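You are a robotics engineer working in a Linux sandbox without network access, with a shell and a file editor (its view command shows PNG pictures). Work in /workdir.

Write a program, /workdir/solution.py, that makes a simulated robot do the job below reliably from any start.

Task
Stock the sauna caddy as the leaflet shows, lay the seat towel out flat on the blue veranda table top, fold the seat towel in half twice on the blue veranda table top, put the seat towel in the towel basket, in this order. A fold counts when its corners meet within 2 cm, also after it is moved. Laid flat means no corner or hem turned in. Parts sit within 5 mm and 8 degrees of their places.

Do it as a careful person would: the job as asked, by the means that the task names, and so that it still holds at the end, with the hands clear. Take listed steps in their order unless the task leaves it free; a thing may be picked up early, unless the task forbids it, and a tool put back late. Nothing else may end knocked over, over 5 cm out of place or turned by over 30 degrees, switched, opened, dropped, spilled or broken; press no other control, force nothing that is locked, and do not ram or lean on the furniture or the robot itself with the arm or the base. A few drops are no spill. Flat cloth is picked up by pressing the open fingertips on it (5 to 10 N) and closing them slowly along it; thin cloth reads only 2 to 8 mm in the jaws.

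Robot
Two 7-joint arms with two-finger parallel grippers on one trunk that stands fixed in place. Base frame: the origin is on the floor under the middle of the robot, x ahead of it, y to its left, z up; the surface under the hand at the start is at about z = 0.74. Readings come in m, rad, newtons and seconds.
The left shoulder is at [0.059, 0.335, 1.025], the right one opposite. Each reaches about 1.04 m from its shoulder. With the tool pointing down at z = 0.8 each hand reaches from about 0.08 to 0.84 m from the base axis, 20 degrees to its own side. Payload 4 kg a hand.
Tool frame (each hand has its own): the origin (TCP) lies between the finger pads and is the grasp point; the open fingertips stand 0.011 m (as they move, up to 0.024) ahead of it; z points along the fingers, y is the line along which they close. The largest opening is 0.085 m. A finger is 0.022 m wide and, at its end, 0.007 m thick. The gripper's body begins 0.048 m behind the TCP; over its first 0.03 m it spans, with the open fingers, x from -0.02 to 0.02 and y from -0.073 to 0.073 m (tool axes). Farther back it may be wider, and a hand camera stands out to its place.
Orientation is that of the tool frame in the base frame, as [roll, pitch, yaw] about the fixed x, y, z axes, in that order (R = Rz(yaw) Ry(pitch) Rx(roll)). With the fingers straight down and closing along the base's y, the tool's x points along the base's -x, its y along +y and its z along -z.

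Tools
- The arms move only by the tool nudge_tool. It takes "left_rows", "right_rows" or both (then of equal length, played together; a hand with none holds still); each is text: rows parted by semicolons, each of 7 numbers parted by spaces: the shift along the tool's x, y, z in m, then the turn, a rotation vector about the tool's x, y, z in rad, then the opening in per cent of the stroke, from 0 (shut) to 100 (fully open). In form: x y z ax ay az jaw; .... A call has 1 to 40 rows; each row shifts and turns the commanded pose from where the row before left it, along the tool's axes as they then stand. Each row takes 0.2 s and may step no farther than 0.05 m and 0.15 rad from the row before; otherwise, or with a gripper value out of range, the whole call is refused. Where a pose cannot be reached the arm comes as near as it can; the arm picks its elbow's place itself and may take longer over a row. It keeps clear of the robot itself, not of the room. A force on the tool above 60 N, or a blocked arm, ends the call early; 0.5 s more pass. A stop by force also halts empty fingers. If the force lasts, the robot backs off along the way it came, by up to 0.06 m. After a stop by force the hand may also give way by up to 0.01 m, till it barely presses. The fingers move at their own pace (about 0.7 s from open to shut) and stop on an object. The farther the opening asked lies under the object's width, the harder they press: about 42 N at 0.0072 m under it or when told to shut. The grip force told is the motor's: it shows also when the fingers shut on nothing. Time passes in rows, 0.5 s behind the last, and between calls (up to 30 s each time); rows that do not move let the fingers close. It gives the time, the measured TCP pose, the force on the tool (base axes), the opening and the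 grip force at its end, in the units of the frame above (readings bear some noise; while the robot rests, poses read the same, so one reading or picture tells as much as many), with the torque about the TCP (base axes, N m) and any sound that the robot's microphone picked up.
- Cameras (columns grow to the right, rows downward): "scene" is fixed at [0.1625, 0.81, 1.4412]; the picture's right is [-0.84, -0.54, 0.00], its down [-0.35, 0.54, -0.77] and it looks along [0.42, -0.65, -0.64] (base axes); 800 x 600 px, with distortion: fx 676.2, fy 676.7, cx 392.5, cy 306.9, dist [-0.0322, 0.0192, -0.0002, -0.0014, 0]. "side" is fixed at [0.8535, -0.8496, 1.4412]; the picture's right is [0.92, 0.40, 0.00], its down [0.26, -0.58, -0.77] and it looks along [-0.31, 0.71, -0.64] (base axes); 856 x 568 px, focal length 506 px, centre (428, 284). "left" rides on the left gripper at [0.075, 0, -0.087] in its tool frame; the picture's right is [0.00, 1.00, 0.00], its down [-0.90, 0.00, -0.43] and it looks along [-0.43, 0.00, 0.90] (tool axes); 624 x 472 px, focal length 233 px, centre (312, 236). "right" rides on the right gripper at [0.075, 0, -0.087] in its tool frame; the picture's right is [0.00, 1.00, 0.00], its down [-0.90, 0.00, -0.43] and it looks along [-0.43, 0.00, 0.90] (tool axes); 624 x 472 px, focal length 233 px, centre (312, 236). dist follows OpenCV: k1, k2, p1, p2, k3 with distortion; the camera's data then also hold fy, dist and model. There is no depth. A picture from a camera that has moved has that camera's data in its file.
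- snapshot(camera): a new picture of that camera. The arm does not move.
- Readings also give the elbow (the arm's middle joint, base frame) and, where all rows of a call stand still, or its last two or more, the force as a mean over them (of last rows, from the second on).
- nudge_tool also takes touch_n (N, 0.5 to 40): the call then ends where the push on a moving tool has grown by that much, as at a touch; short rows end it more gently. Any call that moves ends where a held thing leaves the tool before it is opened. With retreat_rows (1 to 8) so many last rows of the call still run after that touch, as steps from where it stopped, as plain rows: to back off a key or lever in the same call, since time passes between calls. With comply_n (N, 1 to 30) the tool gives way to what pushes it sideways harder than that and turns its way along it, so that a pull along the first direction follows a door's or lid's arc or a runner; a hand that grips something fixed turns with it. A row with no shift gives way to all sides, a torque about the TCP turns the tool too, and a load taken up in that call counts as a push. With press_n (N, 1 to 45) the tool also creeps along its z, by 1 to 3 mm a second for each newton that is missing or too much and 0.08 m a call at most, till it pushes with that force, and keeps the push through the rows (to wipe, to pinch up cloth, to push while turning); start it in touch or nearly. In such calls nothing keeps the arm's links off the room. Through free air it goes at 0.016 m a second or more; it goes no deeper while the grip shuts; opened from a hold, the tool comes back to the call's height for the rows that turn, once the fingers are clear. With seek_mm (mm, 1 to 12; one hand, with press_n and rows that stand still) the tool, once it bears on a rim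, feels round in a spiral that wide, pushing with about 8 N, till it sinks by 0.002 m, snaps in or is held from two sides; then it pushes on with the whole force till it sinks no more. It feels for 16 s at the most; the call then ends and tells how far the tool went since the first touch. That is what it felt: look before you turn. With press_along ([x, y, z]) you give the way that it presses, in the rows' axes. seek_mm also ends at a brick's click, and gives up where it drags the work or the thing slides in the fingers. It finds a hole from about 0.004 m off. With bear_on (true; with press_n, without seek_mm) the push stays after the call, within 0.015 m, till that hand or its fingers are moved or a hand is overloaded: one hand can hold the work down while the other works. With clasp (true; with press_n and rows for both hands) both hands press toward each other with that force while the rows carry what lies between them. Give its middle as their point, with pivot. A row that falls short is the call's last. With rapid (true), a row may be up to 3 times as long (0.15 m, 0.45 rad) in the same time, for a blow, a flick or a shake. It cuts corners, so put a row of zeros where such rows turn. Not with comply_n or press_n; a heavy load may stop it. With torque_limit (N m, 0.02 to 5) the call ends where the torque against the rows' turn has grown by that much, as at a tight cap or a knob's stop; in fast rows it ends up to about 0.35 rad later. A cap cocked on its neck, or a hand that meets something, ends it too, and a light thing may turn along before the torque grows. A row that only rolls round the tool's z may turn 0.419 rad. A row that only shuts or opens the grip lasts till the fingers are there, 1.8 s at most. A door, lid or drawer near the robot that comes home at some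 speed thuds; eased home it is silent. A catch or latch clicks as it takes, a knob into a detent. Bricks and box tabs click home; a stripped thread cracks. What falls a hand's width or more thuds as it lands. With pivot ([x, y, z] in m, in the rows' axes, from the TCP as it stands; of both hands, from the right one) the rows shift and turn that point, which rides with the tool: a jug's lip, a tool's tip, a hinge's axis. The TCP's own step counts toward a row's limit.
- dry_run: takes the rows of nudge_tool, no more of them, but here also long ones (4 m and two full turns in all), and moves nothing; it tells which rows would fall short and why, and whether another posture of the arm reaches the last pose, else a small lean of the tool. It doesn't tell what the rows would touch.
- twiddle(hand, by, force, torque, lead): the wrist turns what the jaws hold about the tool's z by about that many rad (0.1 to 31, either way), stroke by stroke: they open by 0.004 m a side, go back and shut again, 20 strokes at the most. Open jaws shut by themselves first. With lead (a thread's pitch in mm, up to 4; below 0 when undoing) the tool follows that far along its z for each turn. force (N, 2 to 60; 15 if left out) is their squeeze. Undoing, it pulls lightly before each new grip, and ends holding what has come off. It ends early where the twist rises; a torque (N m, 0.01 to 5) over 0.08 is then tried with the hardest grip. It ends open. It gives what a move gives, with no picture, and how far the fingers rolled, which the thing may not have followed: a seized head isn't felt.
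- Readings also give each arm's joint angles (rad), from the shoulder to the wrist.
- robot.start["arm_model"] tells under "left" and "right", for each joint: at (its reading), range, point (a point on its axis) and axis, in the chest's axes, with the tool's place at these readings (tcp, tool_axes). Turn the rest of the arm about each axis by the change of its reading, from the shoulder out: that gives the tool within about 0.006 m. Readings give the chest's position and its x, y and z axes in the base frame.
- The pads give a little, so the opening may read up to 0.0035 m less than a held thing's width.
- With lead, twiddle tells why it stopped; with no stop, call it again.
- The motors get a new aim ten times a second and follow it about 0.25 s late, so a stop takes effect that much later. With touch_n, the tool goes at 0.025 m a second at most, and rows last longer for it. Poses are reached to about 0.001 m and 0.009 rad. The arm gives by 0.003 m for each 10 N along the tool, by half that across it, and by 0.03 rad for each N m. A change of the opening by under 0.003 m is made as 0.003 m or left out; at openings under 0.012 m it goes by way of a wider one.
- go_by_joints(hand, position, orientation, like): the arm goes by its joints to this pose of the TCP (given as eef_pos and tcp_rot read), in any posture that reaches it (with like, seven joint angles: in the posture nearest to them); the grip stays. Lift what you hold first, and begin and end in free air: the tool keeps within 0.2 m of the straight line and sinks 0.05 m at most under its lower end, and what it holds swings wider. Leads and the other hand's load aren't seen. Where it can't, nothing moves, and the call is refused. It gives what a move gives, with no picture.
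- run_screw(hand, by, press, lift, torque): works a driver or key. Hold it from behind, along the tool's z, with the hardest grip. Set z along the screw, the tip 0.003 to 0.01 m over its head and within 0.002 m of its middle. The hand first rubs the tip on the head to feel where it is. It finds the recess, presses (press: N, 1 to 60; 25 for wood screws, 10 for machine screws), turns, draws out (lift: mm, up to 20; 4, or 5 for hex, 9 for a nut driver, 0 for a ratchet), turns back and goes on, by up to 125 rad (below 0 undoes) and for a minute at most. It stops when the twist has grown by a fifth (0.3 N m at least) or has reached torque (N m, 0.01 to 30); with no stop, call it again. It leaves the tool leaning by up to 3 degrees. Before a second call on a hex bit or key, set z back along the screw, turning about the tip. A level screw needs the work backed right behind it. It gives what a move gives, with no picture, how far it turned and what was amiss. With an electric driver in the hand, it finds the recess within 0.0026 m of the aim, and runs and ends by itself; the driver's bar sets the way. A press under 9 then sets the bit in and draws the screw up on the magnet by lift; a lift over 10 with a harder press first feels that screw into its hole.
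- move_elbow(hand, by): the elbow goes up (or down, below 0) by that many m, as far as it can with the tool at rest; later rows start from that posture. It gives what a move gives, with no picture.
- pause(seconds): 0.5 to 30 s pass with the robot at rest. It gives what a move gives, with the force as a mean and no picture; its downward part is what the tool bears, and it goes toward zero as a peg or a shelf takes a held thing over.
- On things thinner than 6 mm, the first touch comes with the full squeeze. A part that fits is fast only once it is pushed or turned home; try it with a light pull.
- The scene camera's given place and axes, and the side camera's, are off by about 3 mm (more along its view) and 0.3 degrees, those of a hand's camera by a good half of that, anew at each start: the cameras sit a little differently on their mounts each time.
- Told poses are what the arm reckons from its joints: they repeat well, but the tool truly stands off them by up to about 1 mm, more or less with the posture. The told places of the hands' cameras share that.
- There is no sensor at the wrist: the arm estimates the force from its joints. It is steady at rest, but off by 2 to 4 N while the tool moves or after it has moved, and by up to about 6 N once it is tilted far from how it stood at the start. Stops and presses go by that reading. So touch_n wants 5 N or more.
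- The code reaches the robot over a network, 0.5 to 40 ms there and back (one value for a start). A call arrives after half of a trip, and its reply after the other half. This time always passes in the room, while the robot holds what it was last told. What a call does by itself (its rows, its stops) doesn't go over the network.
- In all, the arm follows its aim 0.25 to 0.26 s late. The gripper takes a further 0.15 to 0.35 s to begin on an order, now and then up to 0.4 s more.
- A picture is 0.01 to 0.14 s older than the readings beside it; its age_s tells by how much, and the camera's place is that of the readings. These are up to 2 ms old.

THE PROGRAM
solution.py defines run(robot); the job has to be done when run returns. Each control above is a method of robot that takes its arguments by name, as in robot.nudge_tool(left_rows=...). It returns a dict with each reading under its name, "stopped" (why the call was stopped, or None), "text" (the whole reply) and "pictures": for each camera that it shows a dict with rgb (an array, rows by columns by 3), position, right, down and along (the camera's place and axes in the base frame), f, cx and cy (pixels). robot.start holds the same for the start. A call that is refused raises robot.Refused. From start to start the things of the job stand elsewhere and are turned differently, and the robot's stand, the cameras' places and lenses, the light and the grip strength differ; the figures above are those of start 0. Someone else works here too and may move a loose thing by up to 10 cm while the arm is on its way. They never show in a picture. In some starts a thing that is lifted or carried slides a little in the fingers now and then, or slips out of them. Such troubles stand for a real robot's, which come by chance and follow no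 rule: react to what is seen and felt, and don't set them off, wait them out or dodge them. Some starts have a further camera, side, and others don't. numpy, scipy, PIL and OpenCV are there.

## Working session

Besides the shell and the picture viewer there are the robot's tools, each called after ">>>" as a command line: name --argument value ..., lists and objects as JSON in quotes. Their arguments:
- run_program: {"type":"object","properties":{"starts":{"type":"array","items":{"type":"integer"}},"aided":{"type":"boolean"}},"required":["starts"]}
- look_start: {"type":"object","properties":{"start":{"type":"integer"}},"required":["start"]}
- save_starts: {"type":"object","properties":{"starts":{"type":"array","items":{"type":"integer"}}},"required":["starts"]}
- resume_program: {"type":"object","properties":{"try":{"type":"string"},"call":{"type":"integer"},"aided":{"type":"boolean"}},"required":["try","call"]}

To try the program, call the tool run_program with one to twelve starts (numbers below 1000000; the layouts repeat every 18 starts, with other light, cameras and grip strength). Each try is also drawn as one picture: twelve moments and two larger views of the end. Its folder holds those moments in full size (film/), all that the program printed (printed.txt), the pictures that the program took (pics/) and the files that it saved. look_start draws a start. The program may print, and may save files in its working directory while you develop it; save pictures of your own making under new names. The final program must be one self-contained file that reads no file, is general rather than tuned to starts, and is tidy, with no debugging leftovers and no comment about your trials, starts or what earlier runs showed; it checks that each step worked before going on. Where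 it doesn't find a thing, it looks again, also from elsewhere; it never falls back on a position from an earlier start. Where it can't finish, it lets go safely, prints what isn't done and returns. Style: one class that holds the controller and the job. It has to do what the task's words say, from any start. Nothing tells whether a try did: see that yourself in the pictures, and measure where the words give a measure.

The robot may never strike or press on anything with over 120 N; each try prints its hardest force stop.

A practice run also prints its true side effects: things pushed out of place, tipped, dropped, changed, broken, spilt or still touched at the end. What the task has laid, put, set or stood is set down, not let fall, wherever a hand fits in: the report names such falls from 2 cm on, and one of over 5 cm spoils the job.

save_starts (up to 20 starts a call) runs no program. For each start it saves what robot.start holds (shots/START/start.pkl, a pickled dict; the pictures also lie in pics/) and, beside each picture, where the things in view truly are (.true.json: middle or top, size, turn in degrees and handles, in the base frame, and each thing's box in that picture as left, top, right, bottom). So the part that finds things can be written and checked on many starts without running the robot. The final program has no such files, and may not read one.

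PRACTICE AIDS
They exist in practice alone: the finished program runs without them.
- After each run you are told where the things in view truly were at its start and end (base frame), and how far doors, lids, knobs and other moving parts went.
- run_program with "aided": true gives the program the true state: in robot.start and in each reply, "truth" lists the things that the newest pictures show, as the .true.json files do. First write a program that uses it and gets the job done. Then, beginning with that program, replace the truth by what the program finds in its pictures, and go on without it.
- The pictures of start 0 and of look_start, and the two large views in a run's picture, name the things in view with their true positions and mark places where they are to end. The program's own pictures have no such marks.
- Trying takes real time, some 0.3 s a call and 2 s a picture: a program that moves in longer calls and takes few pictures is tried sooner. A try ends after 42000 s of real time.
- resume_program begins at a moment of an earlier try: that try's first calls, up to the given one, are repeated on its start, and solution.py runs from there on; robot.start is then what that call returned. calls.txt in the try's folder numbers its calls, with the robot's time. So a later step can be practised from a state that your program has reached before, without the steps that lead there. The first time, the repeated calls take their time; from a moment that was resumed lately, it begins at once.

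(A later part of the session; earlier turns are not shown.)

```bash
cd /workdir && sed -n 640,1075p dev/core.py
```

```text
        self.lip = LIP
        self.twist = {}
        self.last_lay = None
        self.stalled = 0
        self.balked = []
        self.loose = {}
        self.stocked = []
        self.done = 0

    # ---- arms ----

    def tool(self, hand):
        """The measured place and axes of a tool."""
        return (np.array(self.state[hand + "_eef_pos"]),
                Rotation.from_euler("xyz", self.state[hand + "_tcp_rot"]).as_matrix())

    def width(self, hand):
        return self.state[hand + "_gripper_width"]

    def resync(self, hand):
        """Take the measured pose as the hand's goal."""
        place, axes = self.tool(hand)
        yaw, pitch, roll = Rotation.from_matrix(axes * [-1, 1, -1]).as_euler("ZYX")
        old = self.goal[hand]
        self.goal[hand] = Pose(*place, old.yaw + wrap(yaw - old.yaw), -pitch, roll, old.gap)

    def move(self, paths, pace=0.045, rest=0, stroking=False, **options):
        """Lead each hand of `paths` through its list of poses. Returns whether they arrived.

        Hands that are stroking go on when the robot stops them because cloth has slid off their fingers."""
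        at = {hand: self.tool(hand) for hand in paths}
        rows = [{hand: Pose(*at[hand][0], *self.goal[hand][3:]) for hand in paths}]
        for leg in zip(*paths.values()):
            begin, change = rows[-1], {hand: np.subtract(end, rows[-1][hand]) for hand, end in zip(paths, leg)}
            count = int(np.ceil(max(max(np.linalg.norm(way[:3]) / pace, np.linalg.norm(way[3:6]) / 0.12, 1) for way in change.values())))
            rows += [{hand: Pose(*(begin[hand] + share * change[hand]))._replace(gap=end.gap) for hand, end in zip(paths, leg)}
                     for share in np.arange(1, count + 1) / count]
        self.goal.update(rows[-1])
        rows = rows[1:] + rows[-1:] * rest
        while rows:
            texts = {hand + "_rows": row_text(at[hand], [row[hand] for row in rows[:40]]) for hand in paths}
            self.state = self.robot.nudge_tool(**texts, **options)
            slid = stroking and re.search(r"row (\d+).*left the tool", self.state["stopped"] or "")
            if slid:
                at, rows = {hand: self.tool(hand) for hand in paths}, rows[max(int(slid[1]) - 1, 1):]
            elif self.state["stopped"] or any(np.linalg.norm(self.tool(hand)[0] - pose[:3]) > 0.015 for hand, pose in rows[:40][-1].items()):
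                break
            else:
                at, rows = {hand: (pose[:3], tool_axes(pose)) for hand, pose in rows[:40][-1].items()}, rows[40:]
        arrived = not (rows and self.state["stopped"])
        for hand in paths:
            (place, axes), goal = self.tool(hand), self.goal[hand]
            miss = np.linalg.norm(place - goal[:3])
            if self.state["stopped"] or miss > 0.01 or Rotation.from_matrix(axes.T @ tool_axes(goal)).magnitude() > 0.025:
                self.resync(hand)
            arrived = arrived and miss < 0.015
        return arrived

    def go(self, hand, *poses, **options):
        return self.move({hand: poses}, **options)

    def rise(self, hand, z):
        if self.goal[hand].z < z:
            self.go(hand, self.goal[hand]._replace(z=z))

    def set_gap(self, hand, gap, rest=1):
        """Move only the fingers."""
        self.goal[hand] = self.goal[hand]._replace(gap=gap)
        row = f"0 0 0 0 0 0 {100 * np.clip(gap / STROKE, 0, 1):.1f}"
        self.state = self.robot.nudge_tool(**{hand + "_rows": "; ".join([row] * (1 + rest))})

    def wrist_yaw(self, hand, place, yaw):
        """The turn equal to yaw that the wrist can reach at a place, and how far it is from the wrist's ends."""
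        azimuth = bearing(np.subtract(place[:2], SHOULDER[hand][:2]))
        wound = (SIDE[hand] * (yaw - azimuth) + 0.3) % (2 * np.pi) - 0.3
        return azimuth + SIDE[hand] * wound, min(wound - 0.12, 5.45 - wound)

    def spare_reach(self, hand, pose):
        """How far a pose lies inside what the arm's length and the wrist's bend allow."""
        arm = wrist(pose) - SHOULDER[hand]
        span = np.linalg.norm(arm)
        slant = np.arccos(np.clip((span ** 2 + FOREARM ** 2 - UPPER_ARM ** 2) / (2 * span * FOREARM), -1, 1))
        return min(0.728 - span, span - 0.245, 0.2 * (1.95 + slant - np.arccos(arm @ tool_axes(pose)[:, 2] / span)))

    def park_pose(self, hand):
        return Pose(0.4, 0.3 * SIDE[hand], 1.12, 0.2 * SIDE[hand], gap=self.goal[hand].gap)

    def home(self, hand):
        """Go to the parking place in the usual posture."""
        pose = self.park_pose(hand)
        self.rise(hand, 1.05)
        try:
            self.state = self.robot.go_by_joints(hand=hand, position=list(pose[:3]), like=POSTURE,
                                                 orientation=Rotation.from_matrix(tool_axes(pose)).as_euler("xyz").tolist())
        except self.robot.Refused:
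            self.go(hand, pose)
        else:
            self.goal[hand] = pose
            self.resync(hand)

    # ---- pictures ----

    def look(self, hand):
        """A picture from a hand's camera, with its gradients and a mask of what the fingers leave free."""
        picture = self.robot.snapshot(camera=hand)["pictures"][hand]
        return self.make_view(hand, picture, self.tool(hand), self.width(hand))

    def make_view(self, hand, picture, tool, gap):
        rgb = np.asarray(picture["rgb"], np.float32) / 255
        told = np.array(picture["position"]), np.array([picture[key] for key in ("right", "down", "along")])
        view = remounted(dict(hand=hand, rgb=rgb, told=told, f=picture["f"], tool=tool,
                              centre=np.array([picture["cx"], picture["cy"]]) - 0.5), self.mount[hand])
        soft = view["soft"] = cv2.GaussianBlur(np.sqrt(rgb), (0, 0), 0.7)
        view["gx"], view["gy"] = (cv2.Sobel(soft, cv2.CV_32F, *order) / 8 for order in ((1, 0), (0, 1)))
        logs = np.log(soft ** 2 + 0.02)
        view["tint"] = np.dstack([logs[..., 0] - logs[..., 1], logs[..., 2] - logs[..., 1], logs.max(-1)])
        free = np.ones(rgb.shape[:2], np.float32)
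        for box in hand_boxes(gap)[:6]:
            corners = project(view, tool[0] + box_points([box], 1.0) @ tool[1].T)
            cv2.fillConvexPoly(free, cv2.convexHull(corners.astype(np.int32)), 0)
        view["free"] = cv2.erode(free, np.ones((9, 9), np.uint8), borderType=cv2.BORDER_CONSTANT, borderValue=0)
        return view

    # ---- the caddy ----

    def spot_caddy(self, view):
        """The caddy's frame by a match of its light top and dark holes, and how good the match is."""
        cell = 0.004
        grid = plane_grid(view["origin"][:2] - 0.6, view["origin"][:2] + 0.6, cell)
        pixels = project(view, raised(grid, CADDY_TOP))
        red = np.sqrt(cv2.GaussianBlur(view["rgb"][..., 0], (0, 0), 1.0))
        free = sample(view["free"], pixels)
        image = free * sample(red, pixels) + (1 - free) * 0.6
        patch = plane_grid((-0.184, -0.184), (0.186, 0.186), cell)
        best = (-1.0, None)
        for yaw in np.arange(0, 2 * np.pi, np.pi / 36):
            local = patch @ spin(yaw)
            outside = (np.abs(local) - np.array(CADDY_SIZE) / 2).max(-1)
            wood = outside < 0
            for part in PARTS:
                wood &= np.linalg.norm(local - part.hole, axis=-1) > radius(part) + HOLE_PLAY
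            counted = (outside < 0.012).astype(np.float32)
            stencil = counted * (wood - wood.sum() / counted.sum()).astype(np.float32)
            total, squares = (cv2.filter2D(values, -1, counted) for values in (image, image ** 2))
            spread = np.sqrt(np.maximum(squares - total ** 2 / counted.sum(), 0) + 0.002 * counted.sum())
            match = cv2.filter2D(image, -1, stencil) / (spread * np.linalg.norm(stencil))
            peak = np.unravel_index(np.argmax(match), match.shape)
            if match[peak] > best[0]:
                best = match[peak], np.r_[grid[peak], yaw]
        return best[1], best[0]

    def caddy_hits(self, view, frame, reach):
        """Where the caddy's edges show near their expected pixels: indices, pixels and normals."""
        points, tangents = caddy_edges()
        pixels, normals = image_normals(view, raised(placed(frame, points), CADDY_TOP), raised(tangents @ spin(frame[2]).T, 0))
        offsets = np.arange(-reach - 1, reach + 1.01, 0.5)
        lines = pixels[:, None] + offsets[:, None] * normals[:, None]
        profile = sample(cv2.GaussianBlur(view["rgb"][..., 0], (0, 0), 0.6), lines)
        fall = profile[:, :-2] - profile[:, 2:]
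        peak = 1 + np.argmax(fall[:, 1:-1], axis=1)
        before, at, after = (fall[np.arange(len(fall)), peak + k] for k in (-1, 0, 1))
        offset = offsets[peak + 1] + 0.25 * np.clip((after - before) / np.maximum(2 * at - before - after, 1e-6), -1, 1)
        clear = sample(view["free"], lines).min(1) > 0.5
        found = np.flatnonzero(clear & (at > 0.02) & (at >= before) & (at >= after))
        return found, (pixels + offset[:, None] * normals)[found], normals[found], clear.sum()

    def fit_caddy(self, views, frame, reaches=(5, 2.5, 1.5), calibrate=False):
        """Fit the caddy's frame to its edges, and the camera's mount too if asked. Returns frame and support."""
        hand, points = views[0]["hand"], caddy_edges()[0]
        values = np.r_[frame, 0.0, self.mount[hand]]
        free = 10 if calibrate else 4
        doubt = np.r_[0.02, 0.02, 0.2, 0.3, 0.002, 0.002, 0.004, [0.004] * 3]
        expected = np.r_[frame, np.zeros(7)]

        def misses(trial, hits, softness):
            trial = np.r_[trial, values[free:]]
            rims = raised(placed(trial, points), CADDY_TOP)
            gaps = np.concatenate([((project(remounted(view, trial[4:]), rims[found]) - pixels) * normals).sum(1) + trial[3]
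                                   for view, (found, pixels, normals, _) in zip(views, hits)])
            return np.r_[gaps / (1 + (gaps / softness) ** 2) ** 0.35, 0.6 * ((trial - expected) / doubt)[:free]]

        for reach in reaches:
            hits = [self.caddy_hits(remounted(view, values[4:]), values, reach) for view in views]
            fit = least_squares(misses, values[:free], args=(hits, reach / 4), x_scale=doubt[:free], max_nfev=15)
            values[:free] = fit.x
        support = np.sum(np.abs(misses(fit.x, hits, np.inf)[:-free]) < 0.7) / max(sum(hit[3] for hit in hits), 60)
        if calibrate and support > 0.5 and np.all(np.abs(values[4:]) < 4 * doubt[4:]):
            self.mount[hand] = values[4:]
        return values[:3], support

    def find_caddy(self, view):
        """The caddy's frame in a picture, tried both ways round, and its support."""
        frame = self.spot_caddy(view)[0]
        flipped = np.r_[placed(frame, (0, 0.009)), frame[2] + np.pi]
        guesses = [frame, flipped] + ([] if self.caddy is None else [self.caddy])
        return max((self.fit_caddy([view], guess) for guess in guesses), key=lambda fit: fit[1])

    def calibrate(self, views):
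        """See the caddy from three more sides, to learn its place and how the left camera truly sits."""
        views = list(views)
        base = self.wrist_yaw("left", self.caddy, bearing(self.caddy[:2] - SHOULDER["left"][:2]) + 0.25)[0]
        for turn, z in ((0.0, 0.97), (1.5, 0.92), (3.0, 0.95)):
            self.go("left", Pose(*self.caddy[:2], z, base + turn), rest=2)
            views.append(self.look("left"))
        frame, support = self.fit_caddy(views, self.caddy, (8, 4, 2, 1.5), calibrate=True)
        self.note("calibrated", frame, support, self.mount["left"] * 1000)
        if self.mount["left"].any():
            self.caddy = frame

    # ---- picking and placing ----

    def obstacles(self, spared):
        """All but one part, as upright posts: rows of x, y, radius, top."""
        posts = [(*place, radius(part), TABLE + height(part)) for part, place in self.loose.items() if part != spared]
        posts += [(*placed(self.caddy, part.hole), radius(part), CADDY_FLOOR + height(part))
                  for part in self.stocked if part != spared]
        posts += [(*place, 0.003, CADDY_TOP) for place in spaced(placed(self.caddy, SQUARE * CADDY_SIZE), 0.01)]
        if self.leaflet is not None:
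            face = plane_grid((0.0, -0.21), (0.181, 0.211), 0.015).reshape(-1, 2)
            posts += list(np.c_[placed(self.leaflet, face), np.full(len(face), 0.01), TABLE + 0.015 + 1.45 * face[:, 0]])
        if self.basket is not None:
            posts += [(*place, 0.005, TABLE + BASKET[2]) for place in spaced(placed(self.basket, SQUARE * BASKET[:2]), 0.01)]
        return np.array(posts).reshape(-1, 4)

    def clearance(self, pose, cloud, posts):
        """The least distance between a hand's points at a pose and the posts."""
        points = pose[:3] + cloud @ tool_axes(pose).T
        beside = np.linalg.norm(points[:, None, :2] - posts[:, :2], axis=-1) - posts[:, 2]
        return np.maximum(beside, points[:, None, 2] - posts[:, 3]).min(initial=1.0)

    def roomiest(self, part, poses):
        """Of some poses of the left hand on a part, the one with the most room and the least lean; None if none is in reach."""
        boxes, posts = hand_boxes(poses[0].gap), self.obstacles(part)
        cloud = np.vstack([box_points(boxes[:6], 0.012), box_points(boxes[6:], 0.025)])
        posts = posts[np.linalg.norm(posts[:, :2] - poses[0][:2], axis=1) < 0.25]
        best = (-np.inf, None)
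        for pose in poses:
            yaw, slack = self.wrist_yaw("left", pose, pose.yaw)
            if slack > 0 and min(self.spare_reach("left", pose._replace(z=pose.z + lift)) for lift in (0.0, CARRY)) > 0:
                merit = (min(self.clearance(pose, cloud, posts), 0.018) - 0.012 * np.hypot(pose.pitch, pose.roll)
                         - 0.0008 * abs(yaw - self.goal["left"].yaw) - 0.0004 * abs(yaw - 1.5))
                if merit > best[0]:
                    best = merit, pose._replace(yaw=yaw)
        return best[1]

    def plan_grip(self, part, foot, pitches, play):
        """The pose in which the left hand best holds a part that stands at a place."""
        levels = foot[2] + part.tips + 0.011 * np.abs(np.sin(pitches)) + tip_reach(2 * radius(part)) * np.cos(pitches)
        return self.roomiest(part, [Pose(*foot[:2], level, yaw, pitch, 0.0, 2 * (radius(part) + play))
                                    for level, pitch in zip(levels, pitches) for yaw in np.arange(0, 2 * np.pi, np.pi / 24)])

    def survey(self, turn):
        """Pictures of the table's left half; each turn takes them from other places."""
        views = []
        dx, dy = 0.05 * min(turn, 1) * heading(2.4 * turn)
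        self.home("left")
        for x, y, pitch in ((0.38, 0.42, 0.2), (0.35, 0.26, 0.1), (0.38, 0.06, 0.2), (0.57, 0.1, 0.0), (0.58, 0.42, 0.0)):
            place = np.array([x + dx, y + dy])
            self.go("left", Pose(*place, 1.07, max(bearing(place - SHOULDER["left"][:2]) + 0.25, 0.0), pitch), rest=1)
            views.append(self.look("left"))
        return views

    def occupied(self, points):
        """Which table points the caddy and the leaflet take up."""
        taken = (np.abs(within(self.caddy, points)) < np.add(CADDY_SIZE, 0.03) / 2).all(-1)
        if self.leaflet is not None:
            local = within(self.leaflet, points)
            taken |= (local[..., 0] > -0.01) & (np.abs(local[..., 1]) < LEAFLET[1] / 2)
        return taken

    def find_parts(self, views):
        """Note where the parts stand that are not yet in the caddy."""
        grid = plane_grid((0.18, -0.25), (0.9, 0.76), 0.002)
        taken = self.occupied(grid)
        guesses = []
        for part in PARTS:
            if part not in self.stocked:
                rings = ring_match(views, part, grid, 0.002) * ~taken
                best = peaks(rings, 60, 5)
                feet = raised(grid[best], TABLE)
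                for foot in feet[np.argsort(-rings[best] * (0.15 + colour_match(views, part, feet)))[:5]]:
                    foot, support = locate_part(views, part, foot, 0.005)
                    guesses.append((support ** 2 * colour_match(views, part, foot[None])[0], support, part, foot[:2]))
        self.loose = {}
        for merit, support, part, place in sorted(guesses, key=lambda guess: -guess[0]):
            apart = all(np.linalg.norm(place - other) > 0.03 for other in self.loose.values())
            if part not in self.loose and apart and support > 0.3 and merit > 0.06:
                self.loose[part] = place
                self.note("found", part.name, place, round(support, 2), round(merit, 3))

    def take_stock(self, turn):
        """Find the caddy, the leaflet and the loose parts, and stand a fallen part up. Returns whether stocking can go on."""
        views = self.survey(turn)
        leaflet, contrast = find_leaflet(views)
        if contrast > 0.3:
            self.leaflet = leaflet
        caddy, support = max((self.find_caddy(view) for view in (views[0], views[-1])), key=lambda fit: fit[1])
        self.note("leaflet", leaflet, round(contrast, 2), "caddy", caddy, round(support, 2))
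        if support < 0.45:
            return False
        self.caddy = caddy
        if not self.mount["left"].any():
            self.calibrate([views[0], views[-1]])
            views = [remounted(view, self.mount["left"]) for view in views]
        self.find_parts(views)
        return not any(self.stand_up(part, views) for part in PARTS[len(self.stocked):] if part not in self.loose)

    def holds(self, part):
        return abs(self.width("left") - 2 * radius(part) + 0.001) < 0.0035

    def hover(self, grip):
        pose, now = grip._replace(z=TALLEST + 0.045 + 0.04 * abs(grip.pitch)), self.goal["left"]
        self.go("left", now._replace(z=max(now.z, pose.z)), pose, rest=1)

    def take(self, part, grip):
        """Come down on a part, grip it and lift it. Returns the pose of the grip, or None if the hand is empty."""
        self.go("left", grip._replace(z=self.goal["left"].z - 0.015))
        if self.go("left", grip, touch_n=8):
            self.set_gap("left", 2 * radius(part) - 0.006)
            self.note("shut", self.width("left"), self.state["left_finger_force"])
            grip = self.goal["left"]
            if self.holds(part) and self.go("left", grip._replace(z=grip.z + CARRY)) and self.holds(part):
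                return grip
        self.set_down(part, grip)
        return None

    def set_down(self, part, pose):
        """Carry a part, if it is still held, over a pose and lower it till it touches; then let go. Returns whether it was held."""
        now = self.goal["left"]
        path = [pose._replace(z=pose.z + lift, gap=now.gap) for lift in (CARRY, 0.035, -0.006)]
        if self.holds(part) and self.go("left", now._replace(z=max(now.z, path[0].z)), *path[:2], rest=1):
            self.go("left", path[2], touch_n=6)
        held = self.holds(part)
        self.let_go(part)
        return held

    def stand_up(self, part, views):
        """Look for a part that has fallen over, lay it in the open, and tip it upright there. Returns whether it was found."""
        grid = plane_grid((0.2, -0.3), (0.9, 0.76), 0.008)
        covered = grid[(bareness(views, raised(grid, TABLE + radius(part))) < 0.25) & ~self.occupied(grid)]
        merit, middle, angle = find_lying(views, part, covered[cdist(covered, self.obstacles(part)[:, :2]).min(1) > 0.015])
        self.note("lying", part.name, merit, middle, angle)
        if merit < 0.06:
            return False
        merit, middle, angle = locate_lying(views + 3 * [self.look_down("left", middle, 0.87)], part, middle, angle, 0.004)
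        self.note("lying close", merit, middle, angle)
        anchor = middle + (part.tips - height(part) / 2) * heading(angle)
        free = 0.008 * cv2.distanceTransform(np.uint8(bareness(views, raised(grid, TABLE)) > 0.4), cv2.DIST_L2, 3)
        spot = grid[peaks(np.minimum(free, 0.1) - 0.1 * np.linalg.norm(grid - (0.48, 0.25), axis=-1), 1, 1)][0]
        sideways = bearing(spot - SHOULDER["left"][:2]) + np.outer((1, -1), np.linspace(1.1, 2.0, 5)).ravel()
        first = self.roomiest(part, [astride(part, anchor + along * heading(angle), radius(part), angle + turn, *lean)
                                     for along, turn, *lean in product((0, -0.018, 0.015), (0, np.pi), (0, 0.35, -0.35), (0, 0.2, -0.2))])
        second, upright = (self.roomiest(part, [astride(part, spot, level, yaw, pitch) for yaw in sideways])
                           for level, pitch in ((radius(part), -np.pi / 4), (part.tips, np.pi / 4)))
        self.note("righting", spot, first, second, upright)
        if first and second and upright:
            turn = second.yaw - angle
            laid = Pose(*placed(np.r_[spot, turn], first[:2] - anchor), first.z, self.wrist_yaw("left", spot, first.yaw + turn)[0], *first[4:])
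            for grip, pose in ((first, laid), (second, upright)):
                self.hover(grip)
                if not (self.take(part, grip) and self.set_down(part, pose)):
                    break
        return True

    def pick(self, part):
        """Take up a standing part. Returns the pose of the grip, or None if the hand is empty."""
        foot = raised(self.loose[part], TABLE)
        grip = self.plan_grip(part, foot, (0.0, 0.2, -0.2, 0.35, -0.35), 0.008)
        if grip is None:
            return None
        self.hover(grip)
        seen, support = locate_part([self.look("left")], part, foot, 0.012)
        self.note("hover", part.name, np.round(grip, 3), np.round((seen - foot) * 1000, 1), round(support, 2))
        return self.take(part, grip._replace(x=seen[0], y=seen[1])) if support > 0.3 else None

    def check_caddy(self):
        """Look whether the caddy still stands where it stood, and follow it if it has moved a little."""
        frame, support = self.fit_caddy([self.look("left")], self.caddy, (4, 2, 1.5))
        self.note("caddy", np.round((frame - self.caddy) * 1000, 1), round(support, 2))
        if support > 0.4:
            self.caddy = frame
        return support > 0.25 and np.linalg.norm(frame[:2] - self.caddy[:2]) < 0.0015

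    def seat(self, part, pose):
        """Lower the held part into its hole, feeling round it if the part meets the rim."""
        hole = placed(self.caddy, part.hole)
        for offset in ((0, 0), (0.002, 0), (-0.002, 0), (0, 0.002), (0, -0.002), (0.004, 0), (-0.004, 0)):
            x, y = placed(np.r_[hole, pose.yaw], offset)
            aim = pose._replace(x=x, y=y)
            self.go("left", self.goal["left"]._replace(z=pose.z + 0.024), aim._replace(z=pose.z + 0.024), rest=1)
            self.go("left", aim._replace(z=pose.z - 0.004), touch_n=6)
            self.note("down", offset, np.round((self.tool("left")[0] - aim[:3]) * 1000, 1))
            if self.tool("left")[0][2] < pose.z + 0.011:
                return True
        return False

    def let_go(self, part):
        self.set_gap("left", 2 * radius(part) + 0.008)
        self.rise("left", TALLEST + 0.045 + 0.04 * abs(self.goal["left"].pitch))

    def stock(self, part):
        """Move a part from the table to its hole. Returns whether it sits there."""
        grip = self.pick(part)
        if grip is None:
            return False
        hole = raised(placed(self.caddy, part.hole), CADDY_FLOOR)
        pose = self.plan_grip(part, hole, (grip.pitch,), 0.004)
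        if pose is not None:
            pose = pose._replace(gap=grip.gap)
            if self.go("left", pose._replace(z=grip.z + CARRY), rest=1) and self.holds(part) and self.check_caddy():
                x, y = placed(self.caddy, part.hole)
                self.go("left", pose._replace(x=x, y=y, z=pose.z + 0.035), rest=1)
                if self.holds(part) and self.check_caddy() and self.seat(part, pose):
                    self.let_go(part)
                    hole[:2] = placed(self.caddy, part.hole)
                    seen, support = locate_part([self.look("left")], part, hole, 0.006)
                    self.note("after", np.round((seen - hole) * 1000, 1), round(support, 2))
                    return support > 0.25
        self.set_down(part, grip)
        return False

    def stock_caddy(self):
        """Put the parts in their holes in the leaflet's order, looking anew after each setback."""
        for turn in range(10):
            if self.take_stock(turn):
                for part in PARTS[len(self.stocked):]:
                    if part not in self.loose or not self.stock(part):
                        self.note("SETBACK", part.name)
                        break
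                    del self.loose[part]
                    self.stocked.append(part)
                else:
                    return True
        return False

    # ---- seeing the towel ----
```

```bash
cd /workdir && sed -n 1075,1470p dev/core.py
```

```text
    # ---- seeing the towel ----

    def room(self, points):
        """How far table points lie from the front edge, the basket, the caddy and the leaflet."""
        def from_box(frame, size):
            return np.linalg.norm(np.maximum(np.abs(within(frame, points)) - np.array(size[:2]) / 2, 0), axis=-1)

        stand = np.r_[placed(self.leaflet, (0.2, 0.0)), self.leaflet[2]]
        return np.stack([points[..., 0] - self.front, from_box(self.basket, BASKET), from_box(self.caddy, CADDY_SIZE),
                         from_box(stand, (0.4, LEAFLET[1]))], -1)

    def look_down(self, hand, place, z):
        """A picture of the table round a place, at which the fingers point from a height."""
        away = unit(place - SHOULDER[hand][:2])
        yaw = SIDE[hand] * max(0.0, SIDE[hand] * bearing(away) + 0.25)
        for back in np.arange(0, 0.3, 0.01):
            pose = self.leaning(hand, place - back * away, z - TABLE, yaw, STROKE)
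            if (z - TABLE) * np.linalg.norm(tool_axes(pose)[:2, 2]) < back + 0.005:
                break
        self.go(hand, pose, rest=2)
        return self.look(hand)

    def find_site(self):
        """Find the basket and the table's edge, and choose where the towel is to lie. Returns whether that worked."""
        for turn in range(4):
            shift = 0.05 * min(turn, 1) * heading(2.4 * turn)
            views = [self.look_down("right", shift + place, 1.12) for place in ((0.36, -0.2), (0.55, -0.3))]
            front, (basket, contrast) = table_front(views[0]), find_basket(views)
            self.note("front", front, "basket", basket, round(contrast, 2))
            if front is not None and contrast > 0.4:
                self.front, self.basket = front, basket
                sites = plane_grid((0.35, -0.25), (0.65, 0.25), 0.005).reshape(-1, 2)
                spare = self.room(sites[:, None] + spaced(SQUARE * TOWEL[::-1], 0.02)).min(1) - (0.055, 0.08, 0.09, 0.06)
                crowding = np.sum(np.minimum(spare, 0) ** 2, axis=1) + 0.02 * np.sum((sites - (0.48, 0.0)) ** 2, axis=1)
                self.site = sites[np.argmin(crowding)]
                self.note("site", self.site, spare[np.argmin(crowding)])
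                self.park("right")
                return True
        return False

    def map_towel(self, view):
        grid = plane_grid((self.front, self.basket[1] - 0.2), (self.front + TABLE_DEPTH - 0.05, self.caddy[1] + 0.1), CELL)
        room = self.room(grid)
        blueness = sample(view["tint"], project(view, raised(grid, TABLE)))[..., 1]
        wood = cv2.dilate(np.uint8(blueness < np.percentile(blueness, 80) - 0.55), np.ones((5, 5))) > 0
        return map_cloth(view, grid, np.all(room >= (0.005, 0.0, 0.008, 0.008), axis=-1) & ~(wood & (room[..., 1] < 0.05)))

    def see_towel(self, place, z=1.13, hand="left"):
        """Look at the towel, from higher up or farther aside until all of it shows."""
        cloth = None
        for turn in range(4):
            cloth = self.map_towel(self.look_down(hand, place + (0.01, 0.0), min(z + 0.04 * turn, 1.2)))
            if cloth is None:
                place = self.site + 0.12 * heading(2.4 * turn)
            elif cloth.cut:
                place = (cloth.outline.min(0) + cloth.outline.max(0)) / 2
            else:
                break
        self.tell("round")
        return cloth

    def follow_basket(self):
        """Look where the basket stands now."""
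        basket, contrast = find_basket([self.look_down("right", self.basket[:2], 1.08)], *(self.basket + np.outer((-1, 1), (0.13, 0.13, 0.6))))
        self.note("basket now", np.round(1000 * (basket - self.basket)), round(contrast, 2))
        if contrast > 0.4:
            self.basket = basket

    # ---- handling the towel ----

    def leaning(self, hand, place, lift, yaw, gap, tilt=(0.0, 0.0), other=None):
        """The most upright reachable pose with the fingertips over a place, clear of the other arm if its pose is given.

        Near the table both fingertips stay equally high, but for a tilt that is asked."""
        azimuth = bearing(np.subtract(place, SHOULDER[hand][:2]))
        yaw = azimuth + SIDE[hand] * np.clip(SIDE[hand] * (yaw - azimuth), 0.13, 5.95)
        away = heading(azimuth - yaw) * np.sign(np.linalg.norm(place - 0.32 * np.array(tilt) - SHOULDER[hand][:2]) - 0.35)
        ways = [unit(away * (1, 0)), away] if lift < 0.03 and (gap > 0.037 or place[0] < self.front + 0.03) else [away]
        for way, lean in ((way, lean) for way in ways for lean in np.arange(0, 0.6 if way[1] == 0 else 1.2, 0.02)):
            slope = np.sin(lean) * way + tilt @ spin(yaw)
            ahead, aside = unit(slope) * min(np.linalg.norm(slope), 0.94)
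            pose = Pose(0, 0, 0, yaw, np.arcsin(ahead / np.sqrt(1 - aside ** 2)), np.arcsin(aside), gap)
            axes = tool_axes(pose)
            tips = raised(place, TABLE + lift + np.abs(axes[2, :2]) @ (0.011, gap / 2 + 0.005))
            pose = Pose(*(tips - tip_reach(gap) * axes[:, 2]), *pose[3:])
            clear = other is None or cdist([wrist(pose)], forearm(OTHER[hand], other)).min() > 0.115
            if clear and self.spare_reach(hand, pose) > 0.012:
                break
        return pose

    def nearest_yaw(self, hand, place, way):
        """The yaw nearest to the hand's own in which its fingers close along a way."""
        yaws = [self.wrist_yaw(hand, place, bearing(way) + turn) for turn in (np.pi / 2, -np.pi / 2)]
        return sorted(yaws, key=lambda choice: abs(choice[0] - self.goal[hand].yaw) + 10 * (choice[1] < 0))[0][0]

    def fits(self, hand, pose):
        """Whether a hand reaches a pose and has room there."""
        posts = self.obstacles(None)
        posts = posts[np.linalg.norm(posts[:, :2] - pose[:2], axis=1) < 0.2]
        return self.spare_reach(hand, pose) > 0.01 and self.clearance(pose, box_points(hand_boxes(pose.gap), 0.02), posts) > 0.004

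    def apart(self, *poses):
        """The least distance between the hands in two poses."""
        one, other = (pose[:3] + box_points(hand_boxes(pose.gap), 0.025) @ tool_axes(pose).T for pose in poses)
        return cdist(one, other).min()

    def park(self, *hands):
        """Take empty hands up and out of the way."""
        paths = {}
        for hand in hands:
            now = self.goal[hand]
            paths[hand] = [now if now.z > 0.88 else self.leaning(hand, now[:2], 0.13, now.yaw, now.gap),
                           self.park_pose(hand)._replace(gap=STROKE)]
        arrived = self.move(paths)
        for hand in hands:
            if not arrived or np.abs(np.subtract(self.state[hand + "_joint angles"], POSTURE)[[0, 2, 4]]).max() > 0.9:
                self.note("HOME", hand, self.state[hand + "_joint angles"])
                self.home(hand)

    def make_way_for(self, hand):
        """Swing the other arm out, so that a hand can work all over the table."""
        self.park(*SIDE)
        self.go(OTHER[hand], Pose(0.3, -0.6 * SIDE[hand], 1.12, -1.1 * SIDE[hand]))

    def hands_at(self, hold, gap):
        """Both hands' poses in a hold. Close together they lean apart, and the nearer one gives way to the other."""
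        line = heading(hold.angle)
        places = {hand: hold[:2] + SIDE[hand] * hold.span / 2 * line for hand in SIDE}
        far, near = sorted(SIDE, key=lambda hand: -places[hand][0])
        splay, tilt, inward = 2.5 * (0.17 - hold.span), hold.tilt * forward(hold), SIDE[near] * line
        poses = {far: self.leaning(far, places[far], hold.lift, hold.angle + self.twist[far], gap, tilt + max(splay, hold.splay) * inward)}
        splay = max(2 * splay - tool_axes(poses[far])[:2, 2] @ inward, hold.splay)
        poses[near] = self.leaning(near, places[near], hold.lift, hold.angle + self.twist[near], gap, tilt - splay * inward, poses[far])
        return {hand: poses[hand] for hand in SIDE}

    def carry(self, *holds, gap=0.0, pace=0.04, **options):
        """Lead both hands together through some holds. Returns whether they arrived."""
        steps = []
        for hold in holds:
            change = np.subtract(hold, self.hold)
            count = int(np.ceil(max((np.linalg.norm(change[:3]) + abs(change[4]) / 2) / pace, abs(change[3]) / 0.1, 1)))
            steps += [self.hands_at(Hold(*(self.hold + change * (k + 1) / count)), gap) for k in range(count)]
            self.hold = hold
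        return self.move({hand: [step[hand] for step in steps] for hand in SIDE}, **options)

    def fingertips(self, hand):
        """Where a hand's shut fingertips are, as x, y and height over the table."""
        place, axes = self.tool(hand)
        return place + tip_reach(0) * axes[:, 2] - TABLE * UP

    def measure_hold(self):
        """Take the hold from where the shut fingertips are."""
        self.hold = hold_between(*map(self.fingertips, SIDE))

    def grips(self, *hands):
        return all(self.goal[hand].gap == 0 and 0.0007 < self.width(hand) < 0.014 for hand in hands)

    def pinch(self, poses, drift=(0.0, 0.0), most=STROKE):
        """Close the fingertips slowly along the cloth and ease it off the table. Returns whether all hands have cloth.

        With a drift, the hands move that way as they close, so that the fingers on that side stand still."""
        closing = {}
        for hand, pose in poses.items():
            self.go(hand, pose._replace(z=pose.z - 0.006), touch_n=6)
            self.note("touch", hand, np.round(pose, 3), round(self.tool(hand)[0][2] - pose.z, 4))
            gaps = np.linspace(pose.gap, 0.0, 1 + round(pose.gap / 0.0056))
            late = np.r_[gaps[0], gaps[:-1]]  # the fingers follow a row behind the arm
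            sag = np.abs(tool_axes(pose)[2, 1:]) @ [late / 2, [tip_reach(gap) for gap in late]]
            levels = self.tool(hand)[0][2] - 0.0035 + 0.8 * (sag - sag[0])
            places = pose[:2] + np.outer(pose.gap - late, drift) / 2 + np.outer(np.arange(len(gaps)) % 2, 0.001 * heading(pose.yaw))
            closing[hand] = [Pose(*place, z, *pose[3:6], gap) for place, z, gap in zip(places, levels, gaps)]
        self.move(closing, rest=3, stroking=True)
        self.note("shut", [(self.width(hand), self.state[hand + "_ft_force"]) for hand in poses])
        if max(map(self.width, poses)) > most:
            self.peek(*poses)
            return False
        self.move({hand: [path[-1]._replace(z=path[-1].z + rise) for rise in np.geomspace(0.0015, 0.02, 9)]
                   for hand, path in closing.items()}, rest=1)
        self.note("eased", [self.width(hand) for hand in poses])
        self.peek(*poses)
        return self.grips(*poses)

    def drop(self, *hands):
        """Open the fingers where they are and leave."""
        self.move({hand: [self.goal[hand]._replace(z=self.goal[hand].z + 0.001, gap=0.03)] for hand in hands}, rest=3)
        self.park(*hands)

    def pinch_tip(self, hand, tip, inward):
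        """Pinch the cloth just inside a tip of its outline, and deeper in if that fails."""
        for depth in (0.02, 0.035, 0.06):
            place = tip + depth * inward
            pose = self.leaning(hand, place, 0.0, self.nearest_yaw(hand, place, inward), 0.04)
            if self.fits(hand, pose) and pose.x > self.front + 0.015 and self.apart(pose, self.goal[OTHER[hand]]) > 0.03:
                above = self.leaning(hand, place, 0.14, pose.yaw, pose.gap)
                if self.go(hand, above, pose._replace(z=pose.z + 0.04)) and self.pinch({hand: pose}):
                    return True
                self.set_gap(hand, 0.04, rest=2)
                self.go(hand, above)
        return False

    def choose_twist(self, holds, gap):
        """Turn each hand's camera inward or outward, so that both have room in some holds. Returns whether they do."""
        options = {hand: [] for hand in SIDE}
        for halves in range(-1, 4):
            self.twist = {hand: SIDE[hand] * np.pi * halves for hand in SIDE}
            for hand in SIDE:
                poses = [self.hands_at(hold, gap)[hand] for hold in holds]
                strain = max(abs(pose.yaw - hold.angle - self.twist[hand]) for pose, hold in zip(poses, holds))
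                if strain < 0.5 and all(self.fits(hand, pose) for pose in poses):
                    options[hand].append((self.twist[hand], 0.05 * strain + 0.0005 * halves, poses))
        best = -np.inf
        for (left, left_cost, left_poses), (right, right_cost, right_poses) in product(*options.values()):
            apart = min(0.05, *map(self.apart, left_poses, right_poses))
            if apart > 0.02 and apart - left_cost - right_cost > best:
                best, self.twist = apart - left_cost - right_cost, {"left": left, "right": right}
        return best > -np.inf

    def plan_lay(self, grip, gap, end, way, length, sweep):
        """The holds that lift cloth till a length hangs free, draw it down along a way to an end and sweep on from there.

        Away from the robot it is drawn up over the table's edge, which combs its free hem out.
        Returns None where the hands have no room."""
        if way[0] > 0.5:
            high = Hold(max(self.front - 0.04, CROSSBAR + 0.016), end.y, length + 0.05, end.angle, grip.span)
            down = [high._replace(lift=length - 0.065), high._replace(x=self.front + 0.02, lift=length - 0.06),
                    high._replace(x=self.front + 0.45 * length, lift=0.72 * length)]
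        else:
            high = Hold(*(end[:2] - (length + 0.035) * way), length + 0.05, end.angle, grip.span)
            down = [high._replace(lift=length + 0.012), shifted(high, 0.05 * way)._replace(lift=length - 0.012)]
        plan = Lay(grip, [Hold(*(2 * np.array(grip[:2]) + high[:2]) / 3, high.lift, grip.angle, grip.span), high],
                   down + [shifted(end, -0.02 * way, 0.022), end], [shifted(end, ahead * way)._replace(lift=lift) for ahead, lift in sweep])
        if grip.x - grip.span / 2 * abs(np.cos(grip.angle)) > self.front + 0.012 and self.choose_twist([grip, *plan.up, *plan.down, *plan.off], gap):
            return plan
        self.note("no room", np.round(grip, 3), np.round(end, 3))
        return None

    def approach(self, hold, gap):
        """Bring both open hands over a hold. Returns whether they got there."""
        self.park(*SIDE)
        self.hold = READY
        ready = self.move({hand: [pose] for hand, pose in self.hands_at(self.hold, gap).items()})
        ready = ready and self.carry(hold._replace(lift=0.14), gap=gap)
        self.hold = hold._replace(lift=0.02)
        return ready

    def pinch_pair(self, hold, gap, most=0.009):
        """Pinch the cloth at both places of a hold, whose tilt pins it under the forward or the rear fingers.

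        Returns whether both jaws have cloth."""
        poses, drift = self.hands_at(hold, gap), np.sign(hold.tilt) * forward(hold)
        ready = self.approach(hold, gap) and self.move({hand: [pose._replace(z=pose.z + 0.025)] for hand, pose in poses.items()}, rest=1)
        self.hold = shifted(self.hold, gap / 2 * drift)
        return ready and self.pinch(poses, drift, most)

    def lay(self, plan, gap):
        """Pinch the cloth and carry out a planned lay. Returns whether both hands kept it to the end."""
        if not self.pinch_pair(plan.grip, gap):
            self.drop(*SIDE)
            return False
        held = self.carry(self.hold._replace(lift=0.05), *plan.up, rest=5) and self.grips(*SIDE)
        self.note("hung", held, [self.width(hand) for hand in SIDE])
        held = held and self.carry(plan.down[0], pace=0.02, rest=1)
        if held and self.carry(*plan.down[1:], pace=0.025) and self.grips(*SIDE):
            self.release(*plan.off)
            return True
        self.abandon()
        return False

    def release(self, hold, *sweep):
        """Open the fingers on the way to a hold, sweep on through more holds, and leave."""
        self.carry(hold, gap=0.03, rest=3)
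        if sweep:
            self.carry(*sweep, gap=0.03, pace=0.012)
        self.carry(self.hold._replace(lift=0.15, tilt=0.0), gap=0.03)
        self.park(*SIDE)

    def abandon(self):
        """Set down in the clear whatever the hands still hold."""
        holding = [hand for hand in SIDE if self.grips(hand)]
        if holding and all(self.goal[hand].gap == 0 for hand in SIDE):
            self.measure_hold()
            aside = sum(SIDE[hand] for hand in holding) * self.hold.span / 2
            self.carry(self.hold._replace(lift=max(self.hold.lift, 0.25)),
                       Hold(self.site[0], self.site[1] - aside / 2, 0.4, np.pi / 2, self.hold.span))
        if len(holding) == 2:
            self.carry(Hold(self.site[0] + 0.08, self.site[1], 0.02, np.pi / 2, min(self.hold.span, 0.3)))
        elif holding:
            hand = holding[0]
            self.park(OTHER[hand])
            self.go(hand, *(self.leaning(hand, self.site + (ahead, SIDE[hand] * aside), lift, 0.0, 0.0)
                            for ahead, aside, lift in ((0.0, -0.05, 0.4), (0.05, 0.12, 0.02))))
        self.drop(*SIDE)

    def draw_out(self, hand):
        """Hang the towel from one hand, draw it along the table, and pinch its tail with the other hand."""
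        way = np.array([0.0, SIDE[hand]])
        here, line = np.array(self.goal[hand][:2]), self.site + (0.02, 0.0)
        self.go(OTHER[hand], self.park_pose(OTHER[hand])._replace(y=line[1] - 0.45 * SIDE[hand], yaw=-0.6 * SIDE[hand]))
        self.go(hand, self.leaning(hand, (2 * here + line) / 3, 0.2, self.goal[hand].yaw, 0.0),
                self.leaning(hand, line - 0.18 * way, 0.55, 0.0, 0.0), rest=4)
        if not self.grips(hand):
            return False
        self.go(hand, *(self.leaning(hand, line + along * way, lift, 0.0, 0.0) for along, lift in ((0.0, 0.4), (0.19, 0.19), (0.23, 0.16))),
                pace=0.035)
        cloth = self.map_towel(self.look_down(OTHER[hand], line - 0.16 * way + (0.03, 0.0), 1.02)) if self.grips(hand) else None
        self.tell("kite")
        if cloth is None:
            return False
        tail = find_tip(cloth, -way)
        corners = [corner for corner in find_corners(cloth) if (corner[0] - tail[0]) @ way < 0.05]
        self.note("corners", np.round(corners, 3).tolist())
        return self.pinch_tip(OTHER[hand], *min(corners or [tail], key=lambda corner: corner[0] @ way))

    def stretch(self):
        """Lift the towel by both hands and part them until it is taut. Returns whether both still have it."""
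        self.measure_hold()
        self.twist = {hand: np.pi * np.round(self.goal[hand].yaw / np.pi) - np.pi / 2 for hand in SIDE}
        place = np.array(self.goal["left"][:2]), np.array(self.goal["right"][:2])
        self.move({hand: [self.leaning(hand, at, 0.17, self.twist[hand] + self.hold.angle, 0.0)] for hand, at in zip(SIDE, place)})
        self.hold = self.hold._replace(lift=0.17)
        if self.grips(*SIDE) and self.carry(Hold(*self.site, 0.3, np.pi / 2, min(self.hold.span, 0.3))):
            self.carry(self.hold._replace(span=0.51), touch_n=5)
            self.measure_hold()
            self.note("span", self.hold.span)
            self.carry(self.hold._replace(span=self.hold.span - 0.012))
        return self.grips(*SIDE)

    def open_heap(self, cloth, turn):
        """Take the towel by a tip and by the corner that then hangs lowest, and lay it down stretched between them."""
        middle = cloth.outline.mean(0)
        tips = sorted((find_tip(cloth, heading(angle)) for angle in np.arange(0, 2 * np.pi, np.pi / 8)),
                      key=lambda found: -np.linalg.norm(found[0] - middle))
        tips = [(tip, inward) for tip, inward in tips[2 * (turn % 4):]
                if np.all(self.room(tip + 0.02 * inward) > (0.02, 0.06, 0.07, 0.05))]
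        tip, inward = tips[0] if tips else (middle, unit(self.site - middle))
        hand = "left" if tip[1] > middle[1] else "right"
        self.park(*SIDE)
        if not self.pinch_tip(hand, tip, inward):
            return self.park(hand)
        for passes in range(3):
            if not (self.draw_out(hand) and self.stretch()):
                return self.abandon()
            if self.hold.span > 0.36 or passes == 2:
                break
            self.carry(self.hold._replace(lift=0.06, span=min(self.hold.span, 0.28)))
            self.drop(hand)
            hand = OTHER[hand]
        line = self.site + (0.11, 0.0) + np.arange(-0.3, 0.3, 0.005)[:, None] * (0, 1)
        free = line[np.all(self.room(line) > (0.0, 0.075, 0.085, 0.045), axis=1) | (np.abs(line - self.site)[:, 1] < 0.15)]
        end = Hold(*free.mean(0), 0.008, np.pi / 2, min(self.hold.span, np.ptp(free[:, 1])))
        if not self.carry(shifted(end, (-0.3, 0.0), 0.31)._replace(span=self.hold.span), shifted(end, (-0.12, 0.0), 0.12), end, pace=0.03):
            return self.abandon()
        self.release(end)

    def lay_by_hem(self, cloth, hem, kind):
        """Take a hem with both hands and lay the towel out behind it. Returns whether there was room to try.

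        The hands keep away from the corners, which would stay creased, except from sharp ones, where the layers meet."""
        line, depth, gap = hem.line, 0.046, 0.058
        inward = leftward(line[-1] - line[0])
        for margin, short in product((0.065, 0.035), depth + np.array([0.0, 0.02, 0.04])):
            ends = [spaced(way, 0.016 if unit(leg(cloth, way[0], 0.07)) @ unit(leg(cloth, way[0], -0.07)) > 0.35 else margin)[1]
                    for way in (line, line[::-1])]
            right, left = sorted(ends, key=lambda end: end[1] + 0.4 * end[0] * (line[0, 1] + line[-1, 1]) / 2)
            edge = hold_between(*raised([left, right], 0.0))
            facing = np.sign(inward @ forward(edge))
            grip = shifted(edge, (depth - gap / 2) * facing * forward(edge))._replace(tilt=0.05 * facing)
            angle = np.pi / 2 if kind != "side" else 0.0 if left[0] > right[0] else np.pi
            way = heading(angle + np.pi / 2 if kind == "side" else np.pi * (kind == "near"))
            ahead = np.sign(way @ heading(angle - np.pi / 2))
            end = Hold(*(self.site + (hem.drop / 2 - short) * way), 0.01, angle, grip.span, LEAN * ahead)
            plan = self.plan_lay(grip, gap, end, way, hem.drop - depth + 0.015, ((0.004, 0.01), (0.05, 0.008)))
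            if plan is not None:
                self.note("LAY", kind, "flip" if ahead * facing > 0 else "keep", way.round(), hem.drop, round(grip.span, 3))
                self.last_lay = kind
                self.balked = [] if self.lay(plan, gap) else self.balked + [kind]
                return True
        return False

    def stroke(self, hand, tip, way, floor):
        """The poses of a pinned stroke toward a tip, by opening, push and slope; None where the hand has no room."""
        for swerve, turn in product((0.0, 0.35, -0.35, 0.7, -0.7), (0.0, np.pi)):
            along = way @ spin(swerve)
            yaw, slack = self.wrist_yaw(hand, tip, self.nearest_yaw(hand, tip, along) + turn)

            def pose(gap, lift, rise):
                return self.leaning(hand, tip + (gap / 2 - PIN) * along, floor + lift + min(rise, 0.0), yaw, gap,
                                    rise / np.hypot(gap + 0.007, rise) * along)

            if slack > 0.08 and (floor or all(self.fits(hand, pose(gap, 0.0, 0.004)) for gap in (0.014, STROKE))):
                return pose
        return None

    def iron(self, tips, floor=0.0):
        """Flatten tips of the cloth: one finger pins it, and as the jaws open the other one skims outward over the tip.
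```

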